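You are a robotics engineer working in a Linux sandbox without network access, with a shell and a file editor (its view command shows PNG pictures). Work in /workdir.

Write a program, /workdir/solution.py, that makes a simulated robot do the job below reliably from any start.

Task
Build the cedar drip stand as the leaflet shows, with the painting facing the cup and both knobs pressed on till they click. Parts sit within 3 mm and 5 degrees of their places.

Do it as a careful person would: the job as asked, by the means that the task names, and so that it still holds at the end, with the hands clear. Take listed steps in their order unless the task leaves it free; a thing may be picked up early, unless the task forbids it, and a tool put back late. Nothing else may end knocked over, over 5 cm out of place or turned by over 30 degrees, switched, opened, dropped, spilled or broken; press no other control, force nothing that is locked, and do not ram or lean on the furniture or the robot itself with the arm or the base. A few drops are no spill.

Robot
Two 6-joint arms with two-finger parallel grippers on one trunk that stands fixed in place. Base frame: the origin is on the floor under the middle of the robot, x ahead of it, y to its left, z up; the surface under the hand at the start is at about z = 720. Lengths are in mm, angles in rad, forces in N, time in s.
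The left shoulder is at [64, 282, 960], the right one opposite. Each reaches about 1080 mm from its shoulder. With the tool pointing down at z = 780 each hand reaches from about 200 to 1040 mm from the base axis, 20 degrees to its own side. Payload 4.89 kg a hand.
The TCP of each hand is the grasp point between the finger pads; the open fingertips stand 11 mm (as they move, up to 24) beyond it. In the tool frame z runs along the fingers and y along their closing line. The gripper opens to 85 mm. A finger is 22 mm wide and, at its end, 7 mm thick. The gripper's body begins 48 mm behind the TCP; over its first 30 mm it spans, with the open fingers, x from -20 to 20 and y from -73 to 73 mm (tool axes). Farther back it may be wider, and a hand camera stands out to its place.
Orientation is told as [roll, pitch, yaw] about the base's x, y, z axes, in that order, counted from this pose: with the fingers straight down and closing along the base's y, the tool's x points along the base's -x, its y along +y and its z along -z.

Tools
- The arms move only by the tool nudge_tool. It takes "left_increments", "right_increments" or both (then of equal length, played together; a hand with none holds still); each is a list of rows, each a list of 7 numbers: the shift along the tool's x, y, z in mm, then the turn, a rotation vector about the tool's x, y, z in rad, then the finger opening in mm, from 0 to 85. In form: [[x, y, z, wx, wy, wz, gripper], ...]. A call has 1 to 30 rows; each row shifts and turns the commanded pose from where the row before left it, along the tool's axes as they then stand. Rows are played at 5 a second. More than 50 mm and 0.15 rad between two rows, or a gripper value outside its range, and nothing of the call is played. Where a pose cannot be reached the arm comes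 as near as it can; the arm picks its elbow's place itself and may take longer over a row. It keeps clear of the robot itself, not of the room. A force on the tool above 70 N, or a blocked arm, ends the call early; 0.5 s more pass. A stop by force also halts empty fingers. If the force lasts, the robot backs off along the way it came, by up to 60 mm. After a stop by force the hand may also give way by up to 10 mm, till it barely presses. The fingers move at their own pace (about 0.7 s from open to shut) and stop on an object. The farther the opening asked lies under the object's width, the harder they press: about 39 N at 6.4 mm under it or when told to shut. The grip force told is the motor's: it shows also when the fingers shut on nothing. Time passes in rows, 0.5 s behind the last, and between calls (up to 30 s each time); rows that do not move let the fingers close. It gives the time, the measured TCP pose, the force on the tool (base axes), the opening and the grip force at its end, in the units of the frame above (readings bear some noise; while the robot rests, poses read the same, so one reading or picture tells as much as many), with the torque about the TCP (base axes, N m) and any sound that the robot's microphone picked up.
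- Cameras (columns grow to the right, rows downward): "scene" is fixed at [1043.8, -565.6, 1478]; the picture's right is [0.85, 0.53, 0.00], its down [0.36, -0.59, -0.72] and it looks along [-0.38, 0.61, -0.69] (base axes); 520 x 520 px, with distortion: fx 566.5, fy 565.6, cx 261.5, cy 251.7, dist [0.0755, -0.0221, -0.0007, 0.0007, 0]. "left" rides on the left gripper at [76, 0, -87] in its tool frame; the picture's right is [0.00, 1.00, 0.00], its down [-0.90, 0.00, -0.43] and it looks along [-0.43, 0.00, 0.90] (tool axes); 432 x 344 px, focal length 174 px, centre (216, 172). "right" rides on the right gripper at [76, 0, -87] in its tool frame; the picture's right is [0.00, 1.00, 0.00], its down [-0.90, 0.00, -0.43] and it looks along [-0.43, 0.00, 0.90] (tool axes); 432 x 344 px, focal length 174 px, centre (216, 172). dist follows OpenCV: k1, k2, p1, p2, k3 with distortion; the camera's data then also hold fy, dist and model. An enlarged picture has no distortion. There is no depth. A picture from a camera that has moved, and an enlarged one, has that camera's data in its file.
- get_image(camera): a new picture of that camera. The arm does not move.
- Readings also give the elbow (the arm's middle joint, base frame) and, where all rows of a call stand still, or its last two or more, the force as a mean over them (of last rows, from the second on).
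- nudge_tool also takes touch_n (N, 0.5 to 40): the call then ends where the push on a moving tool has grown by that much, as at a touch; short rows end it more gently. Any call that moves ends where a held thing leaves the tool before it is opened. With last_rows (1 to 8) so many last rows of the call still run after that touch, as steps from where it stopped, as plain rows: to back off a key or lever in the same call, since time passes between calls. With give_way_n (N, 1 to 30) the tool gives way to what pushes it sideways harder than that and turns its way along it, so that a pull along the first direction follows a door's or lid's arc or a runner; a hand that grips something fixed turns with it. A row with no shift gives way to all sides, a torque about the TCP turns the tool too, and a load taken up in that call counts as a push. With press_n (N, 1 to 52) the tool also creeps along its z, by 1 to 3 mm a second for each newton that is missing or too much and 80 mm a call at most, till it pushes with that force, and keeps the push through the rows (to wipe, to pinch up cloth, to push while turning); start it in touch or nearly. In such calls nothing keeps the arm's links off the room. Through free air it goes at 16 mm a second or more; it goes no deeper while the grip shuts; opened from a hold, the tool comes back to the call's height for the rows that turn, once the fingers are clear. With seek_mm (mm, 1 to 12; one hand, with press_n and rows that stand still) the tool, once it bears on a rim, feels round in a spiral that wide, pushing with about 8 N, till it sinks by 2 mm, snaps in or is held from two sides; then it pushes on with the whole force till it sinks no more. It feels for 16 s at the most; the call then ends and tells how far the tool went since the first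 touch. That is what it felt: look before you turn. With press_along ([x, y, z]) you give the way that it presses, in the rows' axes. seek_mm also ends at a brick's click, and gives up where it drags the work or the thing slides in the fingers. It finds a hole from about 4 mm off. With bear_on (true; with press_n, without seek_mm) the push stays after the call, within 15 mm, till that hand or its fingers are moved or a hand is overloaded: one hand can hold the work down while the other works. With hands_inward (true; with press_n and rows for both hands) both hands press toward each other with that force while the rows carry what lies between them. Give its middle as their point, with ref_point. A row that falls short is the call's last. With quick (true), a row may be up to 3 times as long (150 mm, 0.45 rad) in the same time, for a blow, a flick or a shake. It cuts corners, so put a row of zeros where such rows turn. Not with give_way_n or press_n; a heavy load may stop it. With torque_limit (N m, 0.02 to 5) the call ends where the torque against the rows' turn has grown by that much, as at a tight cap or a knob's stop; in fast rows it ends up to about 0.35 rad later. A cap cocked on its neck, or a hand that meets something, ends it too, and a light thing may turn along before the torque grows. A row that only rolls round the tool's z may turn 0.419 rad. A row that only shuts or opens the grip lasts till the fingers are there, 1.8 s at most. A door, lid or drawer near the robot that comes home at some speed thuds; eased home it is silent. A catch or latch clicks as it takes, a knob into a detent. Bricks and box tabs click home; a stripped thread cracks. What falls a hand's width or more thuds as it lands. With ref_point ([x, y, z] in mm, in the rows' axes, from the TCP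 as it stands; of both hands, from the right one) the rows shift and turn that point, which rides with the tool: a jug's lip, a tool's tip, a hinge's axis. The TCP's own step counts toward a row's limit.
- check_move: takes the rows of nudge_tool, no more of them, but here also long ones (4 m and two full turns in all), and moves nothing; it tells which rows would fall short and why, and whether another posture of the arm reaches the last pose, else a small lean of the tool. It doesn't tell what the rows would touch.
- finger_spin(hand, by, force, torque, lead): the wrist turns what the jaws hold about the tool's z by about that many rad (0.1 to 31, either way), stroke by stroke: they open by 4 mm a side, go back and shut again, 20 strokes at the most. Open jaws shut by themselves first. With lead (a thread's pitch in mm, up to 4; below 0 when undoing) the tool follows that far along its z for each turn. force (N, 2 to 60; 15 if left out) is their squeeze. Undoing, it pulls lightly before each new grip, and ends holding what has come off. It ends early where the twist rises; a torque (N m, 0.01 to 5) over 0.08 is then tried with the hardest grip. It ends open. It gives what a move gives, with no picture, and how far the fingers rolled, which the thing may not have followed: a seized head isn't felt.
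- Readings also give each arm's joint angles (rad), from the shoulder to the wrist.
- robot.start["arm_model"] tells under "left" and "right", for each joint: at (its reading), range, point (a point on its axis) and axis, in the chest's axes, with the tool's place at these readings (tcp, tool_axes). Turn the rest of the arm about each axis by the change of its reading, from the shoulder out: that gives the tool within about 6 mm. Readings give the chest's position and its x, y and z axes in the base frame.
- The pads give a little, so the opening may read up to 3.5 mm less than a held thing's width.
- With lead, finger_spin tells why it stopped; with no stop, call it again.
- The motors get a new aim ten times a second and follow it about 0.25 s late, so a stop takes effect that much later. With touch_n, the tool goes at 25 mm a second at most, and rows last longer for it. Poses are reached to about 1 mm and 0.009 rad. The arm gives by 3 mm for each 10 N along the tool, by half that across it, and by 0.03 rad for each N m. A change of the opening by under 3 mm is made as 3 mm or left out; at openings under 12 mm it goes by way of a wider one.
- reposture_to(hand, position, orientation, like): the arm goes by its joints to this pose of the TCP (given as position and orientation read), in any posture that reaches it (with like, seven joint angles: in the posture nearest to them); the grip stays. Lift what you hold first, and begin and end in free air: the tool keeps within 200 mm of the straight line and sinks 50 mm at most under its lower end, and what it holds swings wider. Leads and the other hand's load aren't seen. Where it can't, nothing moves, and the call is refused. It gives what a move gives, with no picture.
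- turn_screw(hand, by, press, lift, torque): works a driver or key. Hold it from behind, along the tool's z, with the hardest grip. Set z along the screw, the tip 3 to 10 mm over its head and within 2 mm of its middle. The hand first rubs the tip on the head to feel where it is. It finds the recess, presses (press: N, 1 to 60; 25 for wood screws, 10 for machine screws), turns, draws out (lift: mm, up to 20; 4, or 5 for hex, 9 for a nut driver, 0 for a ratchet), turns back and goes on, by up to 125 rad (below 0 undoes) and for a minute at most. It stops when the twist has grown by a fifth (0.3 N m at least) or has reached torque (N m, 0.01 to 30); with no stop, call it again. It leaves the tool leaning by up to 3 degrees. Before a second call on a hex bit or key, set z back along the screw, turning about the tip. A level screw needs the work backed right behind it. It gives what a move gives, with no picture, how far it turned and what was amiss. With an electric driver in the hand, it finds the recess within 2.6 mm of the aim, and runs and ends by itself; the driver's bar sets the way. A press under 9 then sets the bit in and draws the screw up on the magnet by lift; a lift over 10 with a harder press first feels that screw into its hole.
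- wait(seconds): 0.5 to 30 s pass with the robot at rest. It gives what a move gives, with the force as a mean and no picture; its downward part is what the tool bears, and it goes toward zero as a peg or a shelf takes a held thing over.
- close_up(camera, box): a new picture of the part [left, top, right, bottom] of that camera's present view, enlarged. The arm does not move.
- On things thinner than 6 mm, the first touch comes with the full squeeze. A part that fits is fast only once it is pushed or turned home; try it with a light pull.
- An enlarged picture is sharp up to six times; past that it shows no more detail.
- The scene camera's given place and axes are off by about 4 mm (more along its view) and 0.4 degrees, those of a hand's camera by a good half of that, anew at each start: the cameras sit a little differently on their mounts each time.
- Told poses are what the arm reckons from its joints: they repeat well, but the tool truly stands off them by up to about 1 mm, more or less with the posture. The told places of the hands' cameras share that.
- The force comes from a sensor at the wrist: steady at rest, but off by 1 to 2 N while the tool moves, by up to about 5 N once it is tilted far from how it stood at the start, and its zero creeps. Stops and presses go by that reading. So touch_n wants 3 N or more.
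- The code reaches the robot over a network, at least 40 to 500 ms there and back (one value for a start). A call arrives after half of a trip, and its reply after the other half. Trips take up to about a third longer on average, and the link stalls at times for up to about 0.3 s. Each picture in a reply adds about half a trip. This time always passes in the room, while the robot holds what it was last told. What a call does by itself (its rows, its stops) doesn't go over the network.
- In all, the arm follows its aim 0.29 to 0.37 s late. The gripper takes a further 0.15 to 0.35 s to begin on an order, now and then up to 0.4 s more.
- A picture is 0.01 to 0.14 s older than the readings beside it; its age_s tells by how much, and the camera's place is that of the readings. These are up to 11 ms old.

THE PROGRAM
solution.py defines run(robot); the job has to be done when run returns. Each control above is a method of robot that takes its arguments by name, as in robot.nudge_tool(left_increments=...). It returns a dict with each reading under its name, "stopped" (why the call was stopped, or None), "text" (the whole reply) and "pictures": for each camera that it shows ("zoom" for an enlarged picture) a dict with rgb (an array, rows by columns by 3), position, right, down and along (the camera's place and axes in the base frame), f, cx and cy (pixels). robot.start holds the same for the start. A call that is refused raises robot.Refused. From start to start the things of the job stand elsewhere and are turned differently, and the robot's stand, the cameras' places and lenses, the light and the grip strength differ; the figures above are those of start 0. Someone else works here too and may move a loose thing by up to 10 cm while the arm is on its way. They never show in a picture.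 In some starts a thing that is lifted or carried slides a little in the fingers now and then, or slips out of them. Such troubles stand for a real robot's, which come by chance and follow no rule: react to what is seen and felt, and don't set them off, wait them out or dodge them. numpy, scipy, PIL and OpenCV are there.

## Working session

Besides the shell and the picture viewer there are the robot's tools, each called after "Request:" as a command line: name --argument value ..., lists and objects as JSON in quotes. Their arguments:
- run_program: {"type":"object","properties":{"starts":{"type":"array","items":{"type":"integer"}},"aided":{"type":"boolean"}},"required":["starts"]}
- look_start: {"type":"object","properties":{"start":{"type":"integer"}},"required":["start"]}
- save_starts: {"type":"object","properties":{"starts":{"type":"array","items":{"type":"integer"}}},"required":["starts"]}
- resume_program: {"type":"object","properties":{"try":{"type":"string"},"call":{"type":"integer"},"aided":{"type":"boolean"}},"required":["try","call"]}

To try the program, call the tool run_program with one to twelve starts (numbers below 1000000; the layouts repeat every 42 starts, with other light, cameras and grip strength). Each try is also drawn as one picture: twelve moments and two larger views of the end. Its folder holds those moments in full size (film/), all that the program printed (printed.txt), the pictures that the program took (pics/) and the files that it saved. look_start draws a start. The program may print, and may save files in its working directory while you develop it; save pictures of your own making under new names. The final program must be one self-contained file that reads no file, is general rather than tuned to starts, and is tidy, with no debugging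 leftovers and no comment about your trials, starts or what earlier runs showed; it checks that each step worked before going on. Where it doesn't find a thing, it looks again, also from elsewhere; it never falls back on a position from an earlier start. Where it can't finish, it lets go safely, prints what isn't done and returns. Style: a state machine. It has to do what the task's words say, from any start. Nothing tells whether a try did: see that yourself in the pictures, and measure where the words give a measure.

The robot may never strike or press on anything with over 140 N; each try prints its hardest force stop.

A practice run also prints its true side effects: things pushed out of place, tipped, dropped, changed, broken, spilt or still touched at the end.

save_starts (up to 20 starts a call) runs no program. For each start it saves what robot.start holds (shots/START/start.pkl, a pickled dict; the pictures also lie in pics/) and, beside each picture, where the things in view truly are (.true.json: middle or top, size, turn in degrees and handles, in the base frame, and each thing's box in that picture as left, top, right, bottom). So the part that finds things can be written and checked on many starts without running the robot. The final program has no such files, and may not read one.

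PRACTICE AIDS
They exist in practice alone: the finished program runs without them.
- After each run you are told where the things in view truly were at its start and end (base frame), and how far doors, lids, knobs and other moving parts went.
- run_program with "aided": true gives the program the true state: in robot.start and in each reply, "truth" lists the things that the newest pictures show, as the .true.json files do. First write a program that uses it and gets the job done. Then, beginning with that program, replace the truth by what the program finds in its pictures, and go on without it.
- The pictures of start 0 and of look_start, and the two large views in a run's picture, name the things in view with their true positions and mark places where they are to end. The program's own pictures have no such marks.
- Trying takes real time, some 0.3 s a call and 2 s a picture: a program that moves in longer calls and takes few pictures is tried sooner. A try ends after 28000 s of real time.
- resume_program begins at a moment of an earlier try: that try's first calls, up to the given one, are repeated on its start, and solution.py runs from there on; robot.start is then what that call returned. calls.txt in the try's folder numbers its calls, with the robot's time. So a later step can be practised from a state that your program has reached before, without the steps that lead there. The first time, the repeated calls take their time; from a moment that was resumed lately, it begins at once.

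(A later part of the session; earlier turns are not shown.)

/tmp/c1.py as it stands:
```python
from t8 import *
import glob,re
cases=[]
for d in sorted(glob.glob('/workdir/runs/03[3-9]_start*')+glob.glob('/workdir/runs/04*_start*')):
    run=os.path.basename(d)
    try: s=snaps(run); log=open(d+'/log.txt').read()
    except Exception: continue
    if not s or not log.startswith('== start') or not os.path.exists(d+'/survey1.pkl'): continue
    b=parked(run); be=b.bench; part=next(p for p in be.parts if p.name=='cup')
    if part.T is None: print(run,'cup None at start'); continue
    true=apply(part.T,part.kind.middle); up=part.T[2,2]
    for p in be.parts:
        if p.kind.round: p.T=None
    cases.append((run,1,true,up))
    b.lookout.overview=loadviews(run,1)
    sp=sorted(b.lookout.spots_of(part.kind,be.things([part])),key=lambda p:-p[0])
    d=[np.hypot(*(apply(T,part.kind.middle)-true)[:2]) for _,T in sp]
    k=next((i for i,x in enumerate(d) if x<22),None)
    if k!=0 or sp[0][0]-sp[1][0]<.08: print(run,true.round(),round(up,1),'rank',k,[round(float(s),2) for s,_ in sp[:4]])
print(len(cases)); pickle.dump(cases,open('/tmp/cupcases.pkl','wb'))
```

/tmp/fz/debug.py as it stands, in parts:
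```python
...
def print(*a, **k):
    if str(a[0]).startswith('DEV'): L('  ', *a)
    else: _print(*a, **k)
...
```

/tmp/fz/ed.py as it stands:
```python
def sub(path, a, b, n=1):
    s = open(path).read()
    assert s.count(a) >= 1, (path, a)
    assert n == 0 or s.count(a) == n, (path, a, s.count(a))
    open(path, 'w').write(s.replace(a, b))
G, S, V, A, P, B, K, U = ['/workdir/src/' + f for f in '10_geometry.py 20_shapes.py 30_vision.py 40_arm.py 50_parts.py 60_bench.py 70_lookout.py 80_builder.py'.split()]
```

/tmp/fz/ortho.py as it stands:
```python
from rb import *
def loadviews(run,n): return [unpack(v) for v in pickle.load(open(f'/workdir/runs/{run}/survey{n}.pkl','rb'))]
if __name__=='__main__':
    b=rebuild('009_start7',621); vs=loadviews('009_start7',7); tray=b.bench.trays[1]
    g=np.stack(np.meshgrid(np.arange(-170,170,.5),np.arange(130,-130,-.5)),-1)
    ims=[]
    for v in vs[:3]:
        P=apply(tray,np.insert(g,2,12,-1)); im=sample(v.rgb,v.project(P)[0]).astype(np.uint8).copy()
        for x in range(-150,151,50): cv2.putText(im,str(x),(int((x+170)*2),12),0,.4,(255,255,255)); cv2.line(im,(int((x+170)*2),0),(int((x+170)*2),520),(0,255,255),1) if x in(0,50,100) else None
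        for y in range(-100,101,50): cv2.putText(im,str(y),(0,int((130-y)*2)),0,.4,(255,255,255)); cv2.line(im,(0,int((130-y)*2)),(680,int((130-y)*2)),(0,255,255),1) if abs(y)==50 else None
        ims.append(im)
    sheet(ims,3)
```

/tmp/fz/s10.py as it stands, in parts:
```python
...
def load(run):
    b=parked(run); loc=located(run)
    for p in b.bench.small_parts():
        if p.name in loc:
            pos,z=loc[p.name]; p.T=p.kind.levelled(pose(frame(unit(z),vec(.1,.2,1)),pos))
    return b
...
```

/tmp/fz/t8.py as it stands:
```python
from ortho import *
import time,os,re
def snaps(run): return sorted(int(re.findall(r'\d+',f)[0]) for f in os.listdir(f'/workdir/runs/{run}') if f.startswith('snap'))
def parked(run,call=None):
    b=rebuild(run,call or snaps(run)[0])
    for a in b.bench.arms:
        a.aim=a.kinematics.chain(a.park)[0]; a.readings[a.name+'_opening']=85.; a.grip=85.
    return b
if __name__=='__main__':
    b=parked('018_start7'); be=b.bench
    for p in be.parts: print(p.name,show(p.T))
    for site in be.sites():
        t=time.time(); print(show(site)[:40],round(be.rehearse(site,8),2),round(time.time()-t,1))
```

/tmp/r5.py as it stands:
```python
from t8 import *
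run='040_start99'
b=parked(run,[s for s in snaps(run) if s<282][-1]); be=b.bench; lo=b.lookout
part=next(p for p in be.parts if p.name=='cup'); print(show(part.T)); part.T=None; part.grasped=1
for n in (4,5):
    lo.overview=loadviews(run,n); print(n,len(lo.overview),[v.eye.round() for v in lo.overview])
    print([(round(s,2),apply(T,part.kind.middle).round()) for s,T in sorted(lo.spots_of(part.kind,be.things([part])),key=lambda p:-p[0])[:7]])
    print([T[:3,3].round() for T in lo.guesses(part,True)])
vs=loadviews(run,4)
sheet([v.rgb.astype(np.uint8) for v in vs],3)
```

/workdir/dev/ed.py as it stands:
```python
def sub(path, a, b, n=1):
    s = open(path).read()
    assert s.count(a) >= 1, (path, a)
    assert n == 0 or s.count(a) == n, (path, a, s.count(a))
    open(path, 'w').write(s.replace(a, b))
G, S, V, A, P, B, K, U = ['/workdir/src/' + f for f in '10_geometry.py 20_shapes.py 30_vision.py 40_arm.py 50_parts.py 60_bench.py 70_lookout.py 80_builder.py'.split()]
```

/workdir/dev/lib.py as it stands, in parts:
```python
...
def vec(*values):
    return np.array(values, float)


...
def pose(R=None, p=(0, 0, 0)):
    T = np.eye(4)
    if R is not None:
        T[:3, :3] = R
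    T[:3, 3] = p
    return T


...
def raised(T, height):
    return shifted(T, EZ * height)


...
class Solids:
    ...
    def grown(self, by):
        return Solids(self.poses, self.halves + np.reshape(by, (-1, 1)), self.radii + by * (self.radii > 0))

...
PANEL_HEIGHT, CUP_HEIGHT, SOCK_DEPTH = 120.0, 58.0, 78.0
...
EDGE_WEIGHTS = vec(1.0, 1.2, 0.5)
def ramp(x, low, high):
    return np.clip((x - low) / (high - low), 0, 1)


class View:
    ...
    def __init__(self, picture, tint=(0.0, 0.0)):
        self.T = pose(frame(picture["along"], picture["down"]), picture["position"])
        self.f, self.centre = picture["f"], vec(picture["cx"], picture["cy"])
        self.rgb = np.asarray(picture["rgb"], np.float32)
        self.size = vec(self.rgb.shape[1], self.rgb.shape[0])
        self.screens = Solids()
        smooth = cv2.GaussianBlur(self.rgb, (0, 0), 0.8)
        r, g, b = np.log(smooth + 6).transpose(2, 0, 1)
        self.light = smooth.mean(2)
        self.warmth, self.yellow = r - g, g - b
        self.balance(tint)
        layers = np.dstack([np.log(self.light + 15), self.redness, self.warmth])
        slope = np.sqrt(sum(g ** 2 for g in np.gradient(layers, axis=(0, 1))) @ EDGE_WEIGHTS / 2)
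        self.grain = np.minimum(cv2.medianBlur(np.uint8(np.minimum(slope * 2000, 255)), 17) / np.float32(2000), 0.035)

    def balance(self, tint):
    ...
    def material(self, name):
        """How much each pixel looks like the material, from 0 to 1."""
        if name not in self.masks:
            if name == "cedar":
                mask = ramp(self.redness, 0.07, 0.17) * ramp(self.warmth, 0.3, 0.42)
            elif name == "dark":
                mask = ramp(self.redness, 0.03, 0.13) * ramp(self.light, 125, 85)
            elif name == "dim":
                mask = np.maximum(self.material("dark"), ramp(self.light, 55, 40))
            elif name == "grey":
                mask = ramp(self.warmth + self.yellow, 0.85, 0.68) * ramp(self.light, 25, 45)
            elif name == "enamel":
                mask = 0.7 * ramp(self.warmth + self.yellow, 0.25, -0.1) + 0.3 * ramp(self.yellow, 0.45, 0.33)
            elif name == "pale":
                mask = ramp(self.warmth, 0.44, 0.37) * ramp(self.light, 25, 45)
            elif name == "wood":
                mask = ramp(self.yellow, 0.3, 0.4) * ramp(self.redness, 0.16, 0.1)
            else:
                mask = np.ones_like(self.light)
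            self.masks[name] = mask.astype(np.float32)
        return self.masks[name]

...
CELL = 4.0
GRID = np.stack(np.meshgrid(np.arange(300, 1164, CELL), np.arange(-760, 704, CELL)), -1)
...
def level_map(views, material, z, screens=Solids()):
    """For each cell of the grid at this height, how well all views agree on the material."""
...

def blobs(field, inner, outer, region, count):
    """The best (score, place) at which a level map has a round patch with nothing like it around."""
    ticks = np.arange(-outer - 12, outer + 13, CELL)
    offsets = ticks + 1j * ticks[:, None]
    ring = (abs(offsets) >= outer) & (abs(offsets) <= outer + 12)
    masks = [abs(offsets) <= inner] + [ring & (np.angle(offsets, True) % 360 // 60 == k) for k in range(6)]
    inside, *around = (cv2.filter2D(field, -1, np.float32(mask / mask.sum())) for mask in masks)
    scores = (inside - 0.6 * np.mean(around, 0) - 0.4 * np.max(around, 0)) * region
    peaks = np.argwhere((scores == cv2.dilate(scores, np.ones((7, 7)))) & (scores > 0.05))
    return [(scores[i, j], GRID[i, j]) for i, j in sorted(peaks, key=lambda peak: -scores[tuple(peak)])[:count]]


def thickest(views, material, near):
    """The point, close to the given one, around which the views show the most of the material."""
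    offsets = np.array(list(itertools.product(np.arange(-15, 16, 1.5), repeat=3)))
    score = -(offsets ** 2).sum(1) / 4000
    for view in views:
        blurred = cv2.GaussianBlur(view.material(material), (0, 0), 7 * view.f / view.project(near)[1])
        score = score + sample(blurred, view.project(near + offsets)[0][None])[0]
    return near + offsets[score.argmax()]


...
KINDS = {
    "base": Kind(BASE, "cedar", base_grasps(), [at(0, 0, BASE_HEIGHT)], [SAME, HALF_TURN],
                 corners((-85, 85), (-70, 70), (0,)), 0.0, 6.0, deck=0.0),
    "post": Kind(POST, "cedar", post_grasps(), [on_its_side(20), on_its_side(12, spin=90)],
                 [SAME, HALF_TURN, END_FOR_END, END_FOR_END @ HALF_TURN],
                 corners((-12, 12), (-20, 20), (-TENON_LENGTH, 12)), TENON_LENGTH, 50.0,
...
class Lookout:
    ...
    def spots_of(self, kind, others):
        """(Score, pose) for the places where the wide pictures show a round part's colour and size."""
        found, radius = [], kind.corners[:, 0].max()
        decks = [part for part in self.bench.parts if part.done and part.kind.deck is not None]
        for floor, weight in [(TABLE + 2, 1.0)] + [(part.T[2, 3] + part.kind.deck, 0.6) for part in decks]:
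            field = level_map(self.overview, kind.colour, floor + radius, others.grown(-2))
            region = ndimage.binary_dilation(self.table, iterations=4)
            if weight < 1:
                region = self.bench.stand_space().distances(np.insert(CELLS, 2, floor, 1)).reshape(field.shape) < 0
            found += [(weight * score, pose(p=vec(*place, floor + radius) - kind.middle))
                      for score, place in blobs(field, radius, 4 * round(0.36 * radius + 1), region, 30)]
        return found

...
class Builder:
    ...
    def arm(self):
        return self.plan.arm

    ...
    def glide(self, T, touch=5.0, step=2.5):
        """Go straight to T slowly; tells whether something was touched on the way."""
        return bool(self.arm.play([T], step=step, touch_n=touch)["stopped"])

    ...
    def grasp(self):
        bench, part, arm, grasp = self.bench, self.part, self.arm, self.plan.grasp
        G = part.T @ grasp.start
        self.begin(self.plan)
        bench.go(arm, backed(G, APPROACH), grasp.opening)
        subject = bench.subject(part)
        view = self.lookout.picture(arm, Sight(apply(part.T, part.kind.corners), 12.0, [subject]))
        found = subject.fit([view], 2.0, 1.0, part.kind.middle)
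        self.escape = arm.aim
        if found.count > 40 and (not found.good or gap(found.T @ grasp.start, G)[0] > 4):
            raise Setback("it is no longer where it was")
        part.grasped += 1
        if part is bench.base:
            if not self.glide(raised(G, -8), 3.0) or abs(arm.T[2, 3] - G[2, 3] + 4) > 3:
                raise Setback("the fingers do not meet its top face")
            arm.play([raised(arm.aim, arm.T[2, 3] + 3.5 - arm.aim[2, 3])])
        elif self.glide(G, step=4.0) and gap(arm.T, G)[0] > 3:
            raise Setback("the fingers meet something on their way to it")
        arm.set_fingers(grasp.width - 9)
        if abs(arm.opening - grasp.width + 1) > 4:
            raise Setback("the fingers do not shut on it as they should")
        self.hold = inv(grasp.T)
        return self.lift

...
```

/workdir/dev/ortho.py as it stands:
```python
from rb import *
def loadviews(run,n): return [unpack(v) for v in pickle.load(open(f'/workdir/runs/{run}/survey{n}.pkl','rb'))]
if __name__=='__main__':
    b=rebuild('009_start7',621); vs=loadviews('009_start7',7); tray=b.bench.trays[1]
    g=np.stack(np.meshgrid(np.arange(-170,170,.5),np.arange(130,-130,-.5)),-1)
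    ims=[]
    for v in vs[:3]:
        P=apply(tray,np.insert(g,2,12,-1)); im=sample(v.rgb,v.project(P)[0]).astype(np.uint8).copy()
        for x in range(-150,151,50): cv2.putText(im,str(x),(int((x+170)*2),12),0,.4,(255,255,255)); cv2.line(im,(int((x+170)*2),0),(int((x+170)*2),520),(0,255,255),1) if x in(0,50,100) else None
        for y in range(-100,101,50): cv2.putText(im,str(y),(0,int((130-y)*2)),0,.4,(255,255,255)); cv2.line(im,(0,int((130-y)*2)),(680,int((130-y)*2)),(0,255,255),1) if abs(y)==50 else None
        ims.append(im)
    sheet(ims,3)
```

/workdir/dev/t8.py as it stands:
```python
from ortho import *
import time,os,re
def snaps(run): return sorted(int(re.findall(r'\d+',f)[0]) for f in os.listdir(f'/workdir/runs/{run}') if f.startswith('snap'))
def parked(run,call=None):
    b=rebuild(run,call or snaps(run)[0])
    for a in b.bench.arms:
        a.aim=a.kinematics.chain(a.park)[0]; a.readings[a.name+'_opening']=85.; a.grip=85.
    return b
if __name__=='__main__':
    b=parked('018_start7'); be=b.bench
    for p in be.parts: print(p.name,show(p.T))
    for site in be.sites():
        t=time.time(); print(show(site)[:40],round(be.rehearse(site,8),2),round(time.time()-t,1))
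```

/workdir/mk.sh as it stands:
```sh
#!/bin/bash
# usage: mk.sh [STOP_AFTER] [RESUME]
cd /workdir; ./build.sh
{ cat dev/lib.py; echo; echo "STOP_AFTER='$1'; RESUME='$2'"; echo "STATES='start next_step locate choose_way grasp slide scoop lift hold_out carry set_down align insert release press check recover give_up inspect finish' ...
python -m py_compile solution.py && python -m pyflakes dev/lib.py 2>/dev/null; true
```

View /workdir/pics/m.png

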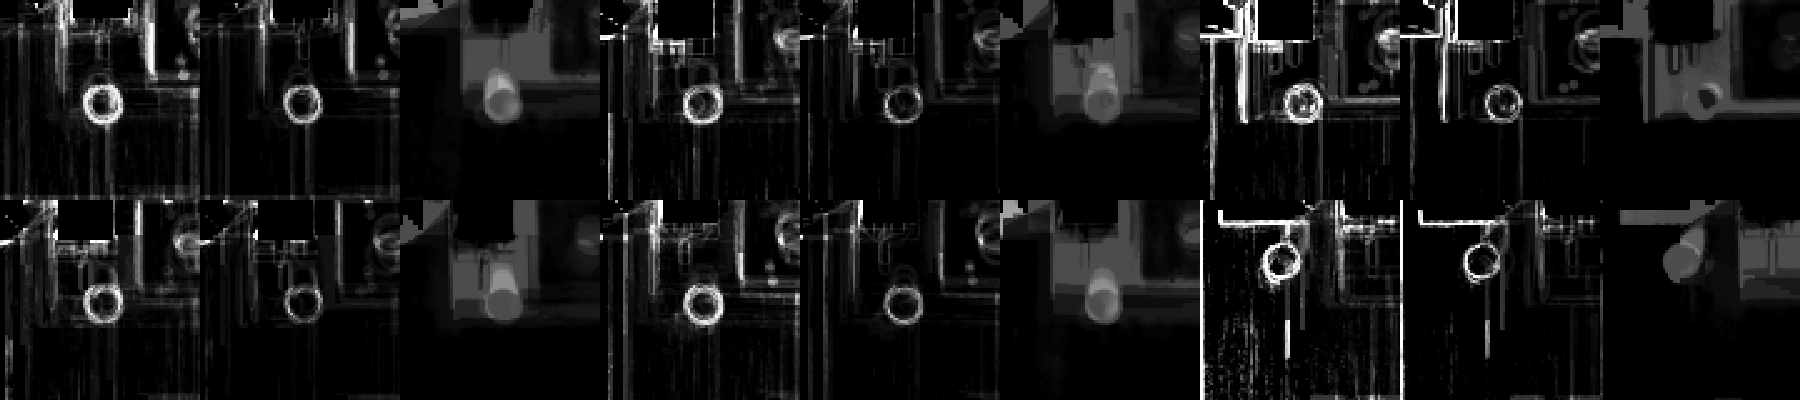

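```bash
cd /workdir/dev; cat > /tmp/c3.py <<'EOF'
from t8 import *
data=pickle.load(open('/tmp/cupdata.pkl','rb'))
def sectors(field,inner,outer,n=6):
    ticks=np.arange(-outer//4*4,outer+1,CELL); ticks=np.arange(-(outer//4*4),outer+1,CELL)
    o=ticks+1j*ticks[:,None]; ring=(abs(o)>=inner)&(abs(o)<=outer)
    return np.array([cv2.filter2D(field,-1,np.float32(m/m.sum())) for m in (ring&(np.angle(o,True)%360//(360/n)==k) for k in range(n))])
for key in (.02,.03):
  for name,f in dict(minmean=lambda a,b:a.min(0)-b.mean(0),mix=lambda a,b:(a.min(0)+a.mean(0))/2-b.mean(0),mix2=lambda a,b:(a.min(0)+a.mean(0))/2-.6*b.mean(0)-.4*b.max(0)).items():
    T,F=[],[]
    for run,n,true,out,reg in data:
        s=f(sectors(out[key],24,31),sectors(out[key],36,44))*reg
        d=np.hypot(*(GRID-true[:2]).transpose(2,0,1))
        T.append(s[d<10].max()); F.append(s[d>25].max())
    T,F=np.array(T),np.array(F); print(key,name,'true',np.percentile(T,(0,10,50)).round(2),'false',np.percentile(F,(50,90,100)).round(2),'wins',(T>F).sum(),len(T),[(data[i][0],GRID.reshape(-1,2)[0][0]*0+round(float(T[i]-F[i]),2)) for i in np.argsort(T-F)[:3]])
EOF
PYTHONPATH=.:$PYTHONPATH python /tmp/c3.py
```

```text
0.02 minmean true [-0.09  0.34  0.57] false [0.25 0.33 0.68] wins 47 51 [('034_start23', np.float64(-0.77)), ('038_start39', np.float64(-0.57)), ('034_start22', np.float64(-0.54))]
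0.02 mix true [-0.06  0.45  0.62] false [0.3  0.37 0.72] wins 47 51 [('034_start23', np.float64(-0.78)), ('038_start39', np.float64(-0.63)), ('034_start22', np.float64(-0.58))]
0.02 mix2 true [-0.14  0.35  0.56] false [0.23 0.3  0.67] wins 47 51 [('034_start23', np.float64(-0.8)), ('034_start22', np.float64(-0.61)), ('038_start39', np.float64(-0.59))]
0.03 minmean true [-0.07  0.21  0.39] false [0.17 0.25 0.52] wins 46 51 [('034_start23', np.float64(-0.59)), ('038_start39', np.float64(-0.39)), ('034_start22', np.float64(-0.32))]
0.03 mix true [-0.04  0.27  0.43] false [0.24 0.31 0.58] wins 46 51 [('034_start23', np.float64(-0.62)), ('038_start39', np.float64(-0.44)), ('034_start22', np.float64(-0.36))]
0.03 mix2 true [-0.11  0.26  0.39] false [0.17 0.23 0.55] wins 47 51 [('034_start23', np.float64(-0.66)), ('038_start39', np.float64(-0.44)), ('034_start22', np.float64(-0.39))]
```

```bash
cd /workdir/dev; grep -n "blobs(" ../src/*.py | cut -c1-140; cat > /tmp/e1.py <<'EOF'
from ed import *
s=open(V).read()
a=s.index('def blobs('); b=s.index('def thickest(')
s=s[:a]+'''def ring_means(field, inner, outer, sectors=1):
    """A level map's mean over each sector of a ring around each cell."""
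    ticks = CELL * np.arange(-(outer // CELL), outer // CELL + 1)
    offsets = ticks + 1j * ticks[:, None]
    ring = (abs(offsets) >= inner) & (abs(offsets) <= outer)
    masks = [ring & (np.angle(offsets, True) % 360 // (360 / sectors) == k) for k in range(sectors)]
    return np.array([cv2.filter2D(field, -1, np.float32(mask / mask.sum())) for mask in masks])


def blobs(field, inner, outer):
    """How well a level map has a round patch at each cell, with nothing like it around."""
    around = ring_means(field, outer, outer + 12, 6)
    return ring_means(field, 0, inner)[0] - 0.6 * around.mean(0) - 0.4 * around.max(0)


def rims(field, radius):
    """How well a level map has a whole circle around each cell, with nothing like it outside."""
    return ring_means(field, radius - 4, radius + 3, 6).min(0) - ring_means(field, radius + 8, radius + 16)[0]


def peaks(scores, count):
    """The best (score, place) of a map of scores."""
    found = np.argwhere((scores == cv2.dilate(scores, np.ones((7, 7)))) & (scores > 0.05))
    return [(scores[i, j], GRID[i, j]) for i, j in sorted(found, key=lambda peak: -scores[tuple(peak)])[:count]]


'''+s[b:]
open(V,'w').write(s)
sub(V,'''        slope = np.sqrt(sum(g ** 2 for g in np.gradient(layers, axis=(0, 1))) @ EDGE_WEIGHTS / 2)
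        self.grain = np.minimum(cv2.medianBlur(np.uint8(np.minimum(slope * 2000, 255)), 17) / np.float32(2000), 0.035)
''','''        self.slope = np.sqrt(sum(g ** 2 for g in np.gradient(layers, axis=(0, 1))) @ EDGE_WEIGHTS / 2)
        self.grain = cv2.medianBlur(np.uint8(np.minimum(self.slope * 2000, 70)), 17) / np.float32(2000)
''')
sub(V,'''            else:
                mask = np.ones_like(self.light)
''','''            elif name == "edge":
                mask = ramp(self.slope, 0.02, 0.06)
            else:
                mask = np.ones_like(self.light)
''')
sub(K,'''show a round part's colour and size."""''','''show a round part's colour and size, or its rim."""''')
sub(K,'''            found += [(weight * score, pose(p=vec(*place, floor + radius) - kind.middle))
                      for score, place in blobs(field, radius, 4 * round(0.36 * radius + 1), region, 30)]
''','''            spots = peaks(blobs(field, radius, 4 * round(0.36 * radius + 1)) * region, 30)
            if kind is KINDS["cup"]:
                field = level_map(self.overview, "edge", floor + CUP_HEIGHT + 1, others.grown(-2))
                spots += peaks(rims(field, 28) * region, 2)
            found += [(weight * score, pose(p=vec(*place, floor + radius) - kind.middle)) for score, place in spots]
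''')
sub(U,'''self.glide(raised(G, -8), 3.0) or abs(arm.T[2, 3] - G[2, 3] + 4) > 3:''','''self.glide(raised(G, -11), 3.0) or abs(arm.T[2, 3] - G[2, 3] + 4.5) > 3.5:''')
EOF
PYTHONPATH=.:$PYTHONPATH python /tmp/e1.py; cd ..; ./build.sh; cd dev; PYTHONPATH=.:$PYTHONPATH python /tmp/c1.py; PYTHONPATH=.:$PYTHONPATH python /tmp/r5.py | cut -c1-200; python names.py | tail -3
```

```text
../src/30_vision.py:298:def blobs(field, inner, outer, region, count):
../src/70_lookout.py:110:                      for score, place in blobs(field, radius, 4 * round(0.36 * radius + 1), region, 30)]
034_start20 [812. 356. 750.] 1.0 rank 0 [0.52, 0.5, 0.28, 0.25]
034_start21 [776. 300. 750.] 1.0 rank 0 [0.52, 0.44, 0.28, 0.27]
034_start22 [472. 144. 750.] 1.0 rank 1 [0.49, 0.38, 0.36, 0.3]
034_start23 [568.  56. 750.] 1.0 rank 1 [0.68, 0.29, 0.29, 0.24]
038_start39 cup None at start
038_start76 [ 646. -121.  732.] 0.0 rank 1 [0.57, 0.45, 0.36, 0.24]
038_start78 [553.  78. 746.] -0.8 rank 1 [0.5, 0.29, 0.28, 0.24]
039_start91 [784. 317. 754.] 1.0 rank 0 [0.43, 0.38, 0.26, 0.25]
040_start101 [620. 315. 749.] 1.0 rank 0 [0.43, 0.38, 0.24, 0.24]
040_start95 [539. 467. 749.] 1.0 rank 0 [0.47, 0.4, 0.27, 0.21]
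040_start96 cup None at start
040_start99 [666. 421. 757.] 1.0 rank 0 [0.33, 0.26, 0.21, 0.19]
49
[665.95 420.93 727.56] yaw 0.00 z [  0.04   0.09 100.  ]
4 5 [array([ 541.,  372., 1170.]), array([ 774.,  283., 1173.]), array([ 537., -467., 1165.]), array([ 771., -379., 1168.]), array([ 707., -108., 1165.])]
[(np.float32(0.63), array([668., 420., 750.])), (np.float32(0.27), array([ 408., -452.,  750.])), (np.float32(0.15), array([ 512., -116.,  750.])), (np.float32(0.14), array([820., 332., 750.])), (np.f
[array([668., 420., 721.]), array([679., 107., 740.]), array([ 408., -452.,  721.]), array([ 512., -116.,  721.])]
5 6 [array([ 487.,  451., 1169.]), array([ 720.,  361., 1173.]), array([ 655.,   91., 1168.]), array([ 484., -390., 1166.]), array([ 717., -301., 1169.]), array([ 652.,  -29., 1165.])]
[(np.float32(0.43), array([668., 420., 750.])), (np.float32(0.27), array([820., 332., 750.])), (np.float32(0.25), array([664., 416., 750.])), (np.float32(0.24), array([392., 636., 750.])), (np.float32
[array([668., 420., 721.]), array([679., 107., 740.]), array([820., 332., 721.]), array([392., 636., 721.])]
self attrs undefined {'append', 'STEP', 'ROW', 'LOW', 'sort', 'HIGH'}
unused consts []
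long []
```

```bash
cd /workdir; ./mk.sh; cp -r src bak/src_041
```

```text
(no output)
```

Request:
run_program --starts '[104,105,106,107,108,110,112,113,114,115,116,117]'

```text
start 104: the program ran to its end; ended at 2024 s after 583 calls; force stops 0; side effects: none; picture: runs/041_start104/film.png
truly, at the start (base frame, mm): cedar stand base middle [777.0, -66.0, 732.0], turned 124.0 degrees; grooved post middle [795.0, -392.0, 756.0], turned 90.0 degrees; grooved post middle [795.0, -329.0, 756.0], turned 90.0 degrees; painted panel middle [725.0, -240.0, 788.0], turned 180.0 degrees; little blue cup middle [814.0, 358.0, 749.0], turned 147.0 degrees; cedar top board middle [855.0, 180.0, 747.0], turned 90.0 degrees; new coffee sock middle [695.0, 141.0, 786.0], turned 180.0 degrees; dark knob middle [824.0, -257.0, 740.0], turned -154.0 degrees; dark knob middle [984.0, -302.0, 732.0], turned -151.0 degrees; sock board middle [785.0, 180.0, 769.0], turned 90.0 degrees; post board middle [785.0, -310.0, 735.0], turned 90.0 degrees; white collecting cup middle [485.0, -545.0, 745.0], turned 90.0 degrees; drip stand leaflet middle [534.0, -65.0, 853.0], turned 90.0 degrees
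truly, at the end (base frame, mm): cedar stand base middle [783.0, -65.0, 732.0], turned -146.0 degrees; grooved post middle [743.0, -117.0, 824.0], turned 34.0 degrees; grooved post middle [845.0, -47.0, 824.0], turned -146.0 degrees; painted panel middle [794.0, -82.0, 800.0], turned -146.0 degrees; little blue cup middle [802.0, 194.0, 783.0], turned 160.0 degrees; cedar top board middle [855.0, 180.0, 747.0], turned 90.0 degrees; new coffee sock middle [695.0, 141.0, 786.0], turned 180.0 degrees; dark knob middle [825.0, -262.0, 740.0], turned -82.0 degrees; dark knob middle [984.0, -302.0, 732.0], turned -151.0 degrees
truly, parts that move: corn mill crank turns from 0 (shut) to 360 (open) degrees: -0 at the start, -0 to -0 on the way, -0 at the end; mailer back wall turns from 90 (shut) to 0 (open) degrees: -0 at the start, -0 to -0 on the way, -0 at the end; mailer left inner wall turns from 90 (shut) to 0 (open) degrees: 0 at the start, 0 to 0 on the way, 0 at the end
setback with the base: the left arm was stopped on its way: stopped in row 30 (left hand): the held thing left the tool; the commanded pose is now the measured one
setback with the base: the fingers do not shut on it as they should
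setback with the first post: the right arm was stopped on its way: stopped in row 4 (right hand): the held thing left the tool; the commanded pose is now the measured one
setback with the cup: the left arm was stopped on its way: stopped in row 7 (left hand): the held thing left the tool; the commanded pose is now the measured one
setback with the cup: the left arm was stopped on its way: stopped in row 20 (left hand): the held thing left the tool; the commanded pose is now the measured one
setback with the cup: it is not found
setback with the cup: it is not found
setback with the cup: it is not found
setback with the cup: it is not found
setback with the cup: it is not found
setback with the cup: it is not found
setback with the cup: it is not found
not done: cup, top board, first knob, second knob, sock

start 105: the program ran to its end; ended at 1241 s after 424 calls; force stops 0; side effects: none; picture: runs/041_start105/film.png
truly, at the start (base frame, mm): cedar stand base middle [782.0, -83.0, 732.0], turned 84.0 degrees; grooved post middle [760.0, -403.0, 756.0], turned 89.0 degrees; grooved post middle [761.0, -340.0, 756.0], turned 89.0 degrees; painted panel middle [693.0, -250.0, 788.0], turned 179.0 degrees; little blue cup middle [779.0, 314.0, 753.0], turned 72.0 degrees; cedar top board middle [833.0, 167.0, 747.0], turned 89.0 degrees; new coffee sock middle [672.0, 132.0, 786.0], turned 179.0 degrees; dark knob middle [808.0, -253.0, 744.0], turned 89.0 degrees; dark knob middle [723.0, -484.0, 732.0], turned -82.0 degrees; drip stand leaflet middle [506.0, -70.0, 853.0], turned 89.0 degrees; sock board middle [764.0, 169.0, 769.0], turned 89.0 degrees; post board middle [751.0, -321.0, 735.0], turned 89.0 degrees; white collecting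 cup middle [435.0, -545.0, 745.0], turned 90.0 degrees
truly, at the end (base frame, mm): cedar stand base middle [727.0, -77.0, 732.0], turned -138.0 degrees; grooved post middle [786.0, -50.0, 825.0], turned -137.0 degrees; grooved post middle [695.0, -133.0, 825.0], turned 41.0 degrees; painted panel middle [741.0, -92.0, 800.0], turned -138.0 degrees; little blue cup middle [711.0, -59.0, 769.0], turned 8.0 degrees; cedar top board middle [727.0, -77.0, 907.0], turned -137.0 degrees; new coffee sock middle [693.0, -41.0, 882.0], turned -138.0 degrees; dark knob middle [695.0, -133.0, 930.0], turned -31.0 degrees; dark knob middle [786.0, -50.0, 930.0], turned 6.0 degrees
truly, parts that move: corn mill crank turns from 0 (shut) to 360 (open) degrees: -0 at the start, -0 to -0 on the way, -0 at the end; mailer right outer wall turns from 90 (shut) to 0 (open) degrees: 0 at the start, 0 to 0 on the way, 0 at the end
setback with the second knob: it is no longer where it was
the drip stand is built

start 106: the program ran to its end; ended at 1174 s after 430 calls; force stops 0; side effects: none; picture: runs/041_start106/film.png
truly, at the start (base frame, mm): cedar stand base middle [759.0, -63.0, 732.0], turned 103.0 degrees; grooved post middle [695.0, -392.0, 756.0], turned 90.0 degrees; grooved post middle [695.0, -329.0, 756.0], turned 90.0 degrees; painted panel middle [625.0, -240.0, 788.0], turned 180.0 degrees; little blue cup middle [611.0, 4.0, 749.0], turned -98.0 degrees; cedar top board middle [755.0, 180.0, 747.0], turned 90.0 degrees; new coffee sock middle [595.0, 141.0, 786.0], turned 180.0 degrees; dark knob middle [721.0, -207.0, 740.0], turned -86.0 degrees; dark knob middle [593.0, -125.0, 732.0], turned 161.0 degrees; sock board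 middle [685.0, 180.0, 769.0], turned 90.0 degrees; post board middle [685.0, -310.0, 735.0], turned 90.0 degrees; drip stand leaflet middle [434.0, -65.0, 853.0], turned 90.0 degrees
truly, at the end (base frame, mm): cedar stand base middle [655.0, -65.0, 732.0], turned -134.0 degrees; grooved post middle [712.0, -35.0, 824.0], turned -135.0 degrees; grooved post middle [626.0, -123.0, 824.0], turned 46.0 degrees; painted panel middle [669.0, -79.0, 800.0], turned -134.0 degrees; little blue cup middle [638.0, -48.0, 769.0], turned 23.0 degrees; cedar top board middle [655.0, -65.0, 907.0], turned -134.0 degrees; new coffee sock middle [620.0, -31.0, 882.0], turned -134.0 degrees; dark knob middle [626.0, -123.0, 930.0], turned -53.0 degrees; dark knob middle [712.0, -35.0, 930.0], turned -163.0 degrees
truly, parts that move: corn mill crank turns from 0 (shut) to 360 (open) degrees: -0 at the start, -0 to -0 on the way, -0 at the end; mailer right inner wall turns from 90 (shut) to 0 (open) degrees: 0 at the start, 0 to 0 on the way, 0 at the end
the drip stand is built

start 107: the program ran to its end; ended at 1039 s after 390 calls; force stops 0; side effects: none; picture: runs/041_start107/film.png
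truly, at the start (base frame, mm): cedar stand base middle [845.0, -132.0, 732.0], turned 91.0 degrees; grooved post middle [782.0, -461.0, 756.0], turned 90.0 degrees; grooved post middle [782.0, -398.0, 756.0], turned 90.0 degrees; painted panel middle [712.0, -309.0, 788.0], turned 180.0 degrees; little blue cup middle [720.0, 224.0, 757.0], turned 144.0 degrees; cedar top board middle [845.0, 111.0, 747.0], turned 90.0 degrees; new coffee sock middle [684.0, 73.0, 786.0], turned 180.0 degrees; dark knob middle [839.0, -341.0, 740.0], turned 103.0 degrees; dark knob middle [710.0, -264.0, 740.0], turned -170.0 degrees; sock board middle [775.0, 111.0, 769.0], turned 90.0 degrees; post board middle [772.0, -379.0, 735.0], turned 90.0 degrees; drip stand leaflet middle [522.0, -132.0, 853.0], turned 90.0 degrees; white collecting cup middle [485.0, -595.0, 745.0], turned 90.0 degrees
truly, at the end (base frame, mm): cedar stand base middle [744.0, -131.0, 732.0], turned -142.0 degrees; grooved post middle [805.0, -108.0, 825.0], turned -142.0 degrees; grooved post middle [708.0, -186.0, 825.0], turned 38.0 degrees; painted panel middle [757.0, -147.0, 800.0], turned -141.0 degrees; little blue cup middle [729.0, -112.0, 769.0], turned -88.0 degrees; cedar top board middle [744.0, -132.0, 907.0], turned -141.0 degrees; new coffee sock middle [713.0, -93.0, 882.0], turned -141.0 degrees; dark knob middle [805.0, -109.0, 930.0], turned -59.0 degrees; dark knob middle [708.0, -186.0, 930.0], turned 99.0 degrees
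truly, parts that move: corn mill crank turns from 0 (shut) to 360 (open) degrees: -0 at the start, -0 to -0 on the way, -0 at the end; mailer right inner wall turns from 90 (shut) to 0 (open) degrees: 0 at the start, 0 to 0 on the way, 0 at the end
the drip stand is built

start 108: the program ran to its end; ended at 1398 s after 440 calls; force stops 0; side effects: none; picture: runs/041_start108/film.png
truly, at the start (base frame, mm): cedar stand base middle [795.0, -13.0, 732.0], turned 77.0 degrees; grooved post middle [800.0, -338.0, 756.0], turned 91.0 degrees; grooved post middle [799.0, -275.0, 756.0], turned 91.0 degrees; painted panel middle [727.0, -187.0, 788.0], turned -179.0 degrees; little blue cup middle [705.0, 350.0, 757.0], turned 76.0 degrees; cedar top board middle [849.0, 235.0, 747.0], turned 91.0 degrees; new coffee sock middle [690.0, 193.0, 786.0], turned -179.0 degrees; dark knob middle [841.0, -215.0, 740.0], turned 122.0 degrees; dark knob middle [924.0, 8.0, 732.0], turned 4.0 degrees; post board middle [788.0, -256.0, 735.0], turned 91.0 degrees; drip stand leaflet middle [532.0, -16.0, 853.0], turned 91.0 degrees; sock board middle [779.0, 234.0, 769.0], turned 91.0 degrees; white collecting cup middle [485.0, -495.0, 745.0], turned 90.0 degrees
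truly, at the end (base frame, mm): cedar stand base middle [752.0, -11.0, 732.0], turned -151.0 degrees; grooved post middle [816.0, 1.0, 825.0], turned -151.0 degrees; grooved post middle [707.0, -59.0, 825.0], turned 28.0 degrees; painted panel middle [762.0, -28.0, 800.0], turned -151.0 degrees; little blue cup middle [740.0, 9.0, 769.0], turned -164.0 degrees; cedar top board middle [752.0, -11.0, 907.0], turned -151.0 degrees; new coffee sock middle [727.0, 32.0, 882.0], turned -151.0 degrees; dark knob middle [816.0, 1.0, 930.0], turned -53.0 degrees; dark knob middle [707.0, -59.0, 930.0], turned -157.0 degrees
truly, parts that move: corn mill crank turns from 0 (shut) to 360 (open) degrees: -0 at the start, -0 to -0 on the way, -0 at the end
setback with the second knob: the right arm was stopped on its way: stopped in row 4 (right hand): the held thing left the tool; the commanded pose is now the measured one
the drip stand is built

start 110: the program ran to its end; ended at 1145 s after 429 calls; force stops 0; side effects: none; picture: runs/041_start110/film.png
truly, at the start (base frame, mm): cedar stand base middle [822.0, -58.0, 732.0], turned 93.0 degrees; grooved post middle [795.0, -395.0, 756.0], turned 90.0 degrees; grooved post middle [795.0, -332.0, 756.0], turned 90.0 degrees; painted panel middle [724.0, -243.0, 788.0], turned -180.0 degrees; little blue cup middle [694.0, 289.0, 757.0], turned -9.0 degrees; cedar top board middle [854.0, 177.0, 747.0], turned 90.0 degrees; new coffee sock middle [694.0, 138.0, 786.0], turned -180.0 degrees; dark knob middle [833.0, -250.0, 740.0], turned -106.0 degrees; dark knob middle [672.0, -158.0, 732.0], turned -99.0 degrees; drip stand leaflet middle [533.0, -68.0, 853.0], turned 90.0 degrees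; sock board middle [784.0, 177.0, 769.0], turned 90.0 degrees; white collecting cup middle [485.0, -545.0, 745.0], turned 90.0 degrees; post board middle [785.0, -313.0, 735.0], turned 90.0 degrees
truly, at the end (base frame, mm): cedar stand base middle [783.0, -69.0, 732.0], turned -146.0 degrees; grooved post middle [846.0, -51.0, 824.0], turned -146.0 degrees; grooved post middle [743.0, -119.0, 824.0], turned 33.0 degrees; painted panel middle [795.0, -85.0, 800.0], turned -146.0 degrees; little blue cup middle [770.0, -48.0, 769.0], turned 114.0 degrees; cedar top board middle [783.0, -68.0, 907.0], turned -146.0 degrees; new coffee sock middle [756.0, -26.0, 881.0], turned -146.0 degrees; dark knob middle [846.0, -51.0, 930.0], turned -71.0 degrees; dark knob middle [743.0, -119.0, 930.0], turned -71.0 degrees
truly, parts that move: corn mill crank turns from 0 (shut) to 360 (open) degrees: -0 at the start, -0 to -0 on the way, -0 at the end; mailer right inner wall turns from 90 (shut) to 0 (open) degrees: 0 at the start, 0 to 0 on the way, 0 at the end; mailer right outer wall turns from 90 (shut) to 0 (open) degrees: 0 at the start, 0 to 0 on the way, 0 at the end
setback with the first post: the right arm was stopped on its way: stopped in row 5 (right hand): the held thing left the tool; the commanded pose is now the measured one
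the drip stand is built

start 112: the program ran to its end; ended at 1252 s after 442 calls; force stops 0; side effects: none; picture: runs/041_start112/film.png
truly, at the start (base frame, mm): cedar stand base middle [617.0, -15.0, 732.0], turned -50.0 degrees; grooved post middle [645.0, -342.0, 756.0], turned 90.0 degrees; grooved post middle [645.0, -279.0, 756.0], turned 90.0 degrees; painted panel middle [575.0, -190.0, 788.0], turned 180.0 degrees; little blue cup middle [712.0, 393.0, 749.0], turned 3.0 degrees; cedar top board middle [705.0, 230.0, 747.0], turned 90.0 degrees; new coffee sock middle [545.0, 191.0, 786.0], turned 180.0 degrees; dark knob middle [704.0, -192.0, 740.0], turned -32.0 degrees; dark knob middle [859.0, -127.0, 732.0], turned -76.0 degrees; post board middle [635.0, -260.0, 735.0], turned 90.0 degrees; sock board middle [635.0, 230.0, 769.0], turned 90.0 degrees; drip stand leaflet middle [384.0, -15.0, 853.0], turned 90.0 degrees; corn mill crank middle [840.0, 679.0, 905.0], turned to -0.0 degrees (shut 0.0, open 360.0)
truly, at the end (base frame, mm): cedar stand base middle [604.0, -15.0, 732.0], turned -137.0 degrees; grooved post middle [663.0, 13.0, 824.0], turned -137.0 degrees; grooved post middle [573.0, -72.0, 824.0], turned 43.0 degrees; painted panel middle [617.0, -29.0, 800.0], turned -136.0 degrees; little blue cup middle [587.0, 2.0, 769.0], turned 135.0 degrees; cedar top board middle [604.0, -15.0, 907.0], turned -137.0 degrees; new coffee sock middle [570.0, 22.0, 881.0], turned -137.0 degrees; dark knob middle [573.0, -72.0, 930.0], turned -84.0 degrees; dark knob middle [663.0, 13.0, 930.0], turned -60.0 degrees
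truly, parts that move: corn mill crank turns from 0 (shut) to 360 (open) degrees: -0 at the start, -0 to -0 on the way, -0 at the end; mailer right outer wall turns from 90 (shut) to 0 (open) degrees: 0 at the start, 0 to 0 on the way, 0 at the end
setback with the second post: it has slipped out of the fingers
setback with the sock: it has slipped out of the fingers
the drip stand is built

start 113: the program ran to its end; ended at 1020 s after 369 calls; force stops 0; side effects: none; picture: runs/041_start113/film.png
truly, at the start (base frame, mm): cedar stand base middle [707.0, -121.0, 732.0], turned -159.0 degrees; grooved post middle [696.0, -442.0, 756.0], turned 90.0 degrees; grooved post middle [696.0, -379.0, 756.0], turned 90.0 degrees; painted panel middle [625.0, -290.0, 788.0], turned 180.0 degrees; little blue cup middle [632.0, 216.0, 757.0], turned -58.0 degrees; cedar top board middle [755.0, 130.0, 747.0], turned 90.0 degrees; new coffee sock middle [595.0, 91.0, 786.0], turned -180.0 degrees; dark knob middle [751.0, -265.0, 740.0], turned -131.0 degrees; dark knob middle [726.0, -495.0, 733.0], turned -110.0 degrees; sock board middle [685.0, 130.0, 769.0], turned 90.0 degrees; post board middle [685.0, -360.0, 735.0], turned 90.0 degrees; drip stand leaflet middle [434.0, -115.0, 853.0], turned 90.0 degrees; white collecting cup middle [385.0, -595.0, 745.0], turned 90.0 degrees
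truly, at the end (base frame, mm): cedar stand base middle [655.0, -114.0, 732.0], turned -138.0 degrees; grooved post middle [715.0, -88.0, 825.0], turned -139.0 degrees; grooved post middle [623.0, -170.0, 825.0], turned 42.0 degrees; painted panel middle [669.0, -129.0, 800.0], turned -138.0 degrees; little blue cup middle [640.0, -96.0, 769.0], turned 75.0 degrees; cedar top board middle [656.0, -114.0, 907.0], turned -138.0 degrees; new coffee sock middle [622.0, -78.0, 882.0], turned -138.0 degrees; dark knob middle [715.0, -88.0, 930.0], turned -119.0 degrees; dark knob middle [623.0, -170.0, 930.0], turned -48.0 degrees
truly, parts that move: corn mill crank turns from 0 (shut) to 360 (open) degrees: -0 at the start, -0 to -0 on the way, -0 at the end
the drip stand is built

start 114: the program ran to its end; ended at 1074 s after 347 calls; force stops 0; side effects: none; picture: runs/041_start114/film.png
truly, at the start (base frame, mm): cedar stand base middle [710.0, -65.0, 732.0], turned 90.0 degrees; grooved post middle [682.0, -411.0, 756.0], turned 89.0 degrees; grooved post middle [682.0, -348.0, 756.0], turned 89.0 degrees; painted panel middle [613.0, -258.0, 788.0], turned 179.0 degrees; little blue cup middle [659.0, 307.0, 753.0], turned 104.0 degrees; cedar top board middle [747.0, 161.0, 747.0], turned 89.0 degrees; new coffee sock middle [587.0, 123.0, 786.0], turned 179.0 degrees; dark knob middle [741.0, -271.0, 740.0], turned 89.0 degrees; dark knob middle [757.0, -184.0, 732.0], turned -71.0 degrees; post board middle [672.0, -329.0, 735.0], turned 89.0 degrees; sock board middle [677.0, 161.0, 769.0], turned 89.0 degrees; drip stand leaflet middle [423.0, -81.0, 853.0], turned 89.0 degrees
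truly, at the end (base frame, mm): cedar stand base middle [647.0, -84.0, 732.0], turned -136.0 degrees; grooved post middle [705.0, -55.0, 824.0], turned -136.0 degrees; grooved post middle [617.0, -142.0, 824.0], turned 45.0 degrees; painted panel middle [661.0, -98.0, 800.0], turned -136.0 degrees; little blue cup middle [630.0, -66.0, 769.0], turned 118.0 degrees; cedar top board middle [647.0, -84.0, 907.0], turned -136.0 degrees; new coffee sock middle [613.0, -48.0, 882.0], turned -136.0 degrees; dark knob middle [705.0, -55.0, 930.0], turned -96.0 degrees; dark knob middle [617.0, -142.0, 930.0], turned -61.0 degrees
truly, parts that move: corn mill crank turns from 0 (shut) to 360 (open) degrees: -0 at the start, -0 to -0 on the way, -0 at the end; mailer right inner wall turns from 90 (shut) to 0 (open) degrees: 0 at the start, 0 to 0 on the way, 0 at the end; mailer right outer wall turns from 90 (shut) to 0 (open) degrees: 0 at the start, 0 to 0 on the way, 0 at the end
the drip stand is built

start 115: the program ran to its end; ended at 1196 s after 402 calls; force stops 0; side effects: none; picture: runs/041_start115/film.png
truly, at the start (base frame, mm): cedar stand base middle [816.0, -9.0, 732.0], turned 78.0 degrees; grooved post middle [795.0, -342.0, 756.0], turned 90.0 degrees; grooved post middle [795.0, -279.0, 756.0], turned 90.0 degrees; painted panel middle [725.0, -190.0, 788.0], turned 180.0 degrees; little blue cup middle [800.0, 394.0, 749.0], turned 155.0 degrees; cedar top board middle [855.0, 230.0, 747.0], turned 90.0 degrees; new coffee sock middle [695.0, 191.0, 786.0], turned 180.0 degrees; dark knob middle [840.0, -190.0, 744.0], turned 90.0 degrees; dark knob middle [985.0, -142.0, 732.0], turned 39.0 degrees; sock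 board middle [785.0, 230.0, 769.0], turned 90.0 degrees; post board middle [785.0, -260.0, 735.0], turned 90.0 degrees; drip stand leaflet middle [534.0, -15.0, 853.0], turned 90.0 degrees; white collecting cup middle [485.0, -495.0, 745.0], turned 90.0 degrees
truly, at the end (base frame, mm): cedar stand base middle [756.0, -14.0, 732.0], turned -143.0 degrees; grooved post middle [817.0, 8.0, 825.0], turned -143.0 degrees; grooved post middle [719.0, -67.0, 825.0], turned 38.0 degrees; painted panel middle [768.0, -29.0, 800.0], turned -143.0 degrees; little blue cup middle [742.0, 6.0, 769.0], turned -78.0 degrees; cedar top board middle [756.0, -13.0, 907.0], turned -143.0 degrees; new coffee sock middle [726.0, 26.0, 882.0], turned -143.0 degrees; dark knob middle [719.0, -67.0, 930.0], turned 7.0 degrees; dark knob middle [817.0, 8.0, 930.0], turned -132.0 degrees
truly, parts that move: corn mill crank turns from 0 (shut) to 360 (open) degrees: -0 at the start, -0 to -0 on the way, -0 at the end
the drip stand is built

start 116: the program ran to its end; ended at 1156 s after 426 calls; force stops 0; side effects: none; picture: runs/041_start116/film.png
truly, at the start (base frame, mm): cedar stand base middle [686.0, -9.0, 732.0], turned -31.0 degrees; grooved post middle [695.0, -342.0, 756.0], turned 90.0 degrees; grooved post middle [695.0, -279.0, 756.0], turned 90.0 degrees; painted panel middle [625.0, -190.0, 788.0], turned 180.0 degrees; little blue cup middle [690.0, 418.0, 749.0], turned -22.0 degrees; cedar top board middle [755.0, 230.0, 747.0], turned 90.0 degrees; new coffee sock middle [595.0, 191.0, 786.0], turned 180.0 degrees; dark knob middle [740.0, -190.0, 744.0], turned 90.0 degrees; dark knob middle [574.0, -235.0, 740.0], turned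 147.0 degrees; drip stand leaflet middle [434.0, -15.0, 853.0], turned 90.0 degrees; sock board middle [685.0, 230.0, 769.0], turned 90.0 degrees; post board middle [685.0, -260.0, 735.0], turned 90.0 degrees; white collecting cup middle [385.0, -495.0, 745.0], turned 90.0 degrees
truly, at the end (base frame, mm): cedar stand base middle [656.0, -14.0, 732.0], turned -139.0 degrees; grooved post middle [716.0, 12.0, 825.0], turned -140.0 degrees; grooved post middle [623.0, -69.0, 825.0], turned 41.0 degrees; painted panel middle [668.0, -28.0, 800.0], turned -139.0 degrees; little blue cup middle [641.0, 4.0, 769.0], turned -125.0 degrees; cedar top board middle [656.0, -14.0, 907.0], turned -139.0 degrees; new coffee sock middle [623.0, 24.0, 882.0], turned -138.0 degrees; dark knob middle [623.0, -69.0, 930.0], turned -48.0 degrees; dark knob middle [716.0, 12.0, 930.0], turned -130.0 degrees
truly, parts that move: corn mill crank turns from 0 (shut) to 360 (open) degrees: -0 at the start, -0 to -0 on the way, -0 at the end; mailer right inner wall turns from 90 (shut) to 0 (open) degrees: 0 at the start, 0 to 0 on the way, 0 at the end; mailer right outer wall turns from 90 (shut) to 0 (open) degrees: 0 at the start, 0 to 0 on the way, 0 at the end
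the drip stand is built

start 117: the program ran to its end; ended at 1255 s after 453 calls; force stops 0; side effects: none; picture: runs/041_start117/film.png
truly, at the start (base frame, mm): cedar stand base middle [700.0, -66.0, 732.0], turned -172.0 degrees; grooved post middle [695.0, -392.0, 756.0], turned 90.0 degrees; grooved post middle [695.0, -329.0, 756.0], turned 90.0 degrees; painted panel middle [625.0, -240.0, 788.0], turned 180.0 degrees; little blue cup middle [495.0, 243.0, 749.0], turned -72.0 degrees; cedar top board middle [755.0, 180.0, 747.0], turned 90.0 degrees; new coffee sock middle [595.0, 141.0, 786.0], turned 180.0 degrees; dark knob middle [660.0, -206.0, 740.0], turned -32.0 degrees; dark knob middle [874.0, -130.0, 732.0], turned 86.0 degrees; post board middle [685.0, -310.0, 735.0], turned 90.0 degrees; sock board middle [685.0, 180.0, 769.0], turned 90.0 degrees; drip stand leaflet middle [434.0, -65.0, 853.0], turned 90.0 degrees
truly, at the end (base frame, mm): cedar stand base middle [683.0, -65.0, 732.0], turned -143.0 degrees; grooved post middle [745.0, -43.0, 825.0], turned -143.0 degrees; grooved post middle [646.0, -118.0, 825.0], turned 37.0 degrees; painted panel middle [696.0, -80.0, 800.0], turned -143.0 degrees; little blue cup middle [669.0, -45.0, 769.0], turned 51.0 degrees; cedar top board middle [683.0, -65.0, 907.0], turned -143.0 degrees; new coffee sock middle [652.0, -26.0, 882.0], turned -143.0 degrees; dark knob middle [646.0, -118.0, 930.0], turned 52.0 degrees; dark knob middle [745.0, -43.0, 930.0], turned -105.0 degrees
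truly, parts that move: corn mill crank turns from 0 (shut) to 360 (open) degrees: -0 at the start, -0 to -0 on the way, -0 at the end; mailer right outer wall turns from 90 (shut) to 0 (open) degrees: 0 at the start, 0 to 0 on the way, 0 at the end
setback with the cup: it has slipped out of the fingers
setback with the cup: the fingers do not shut on it as they should
the drip stand is built
```

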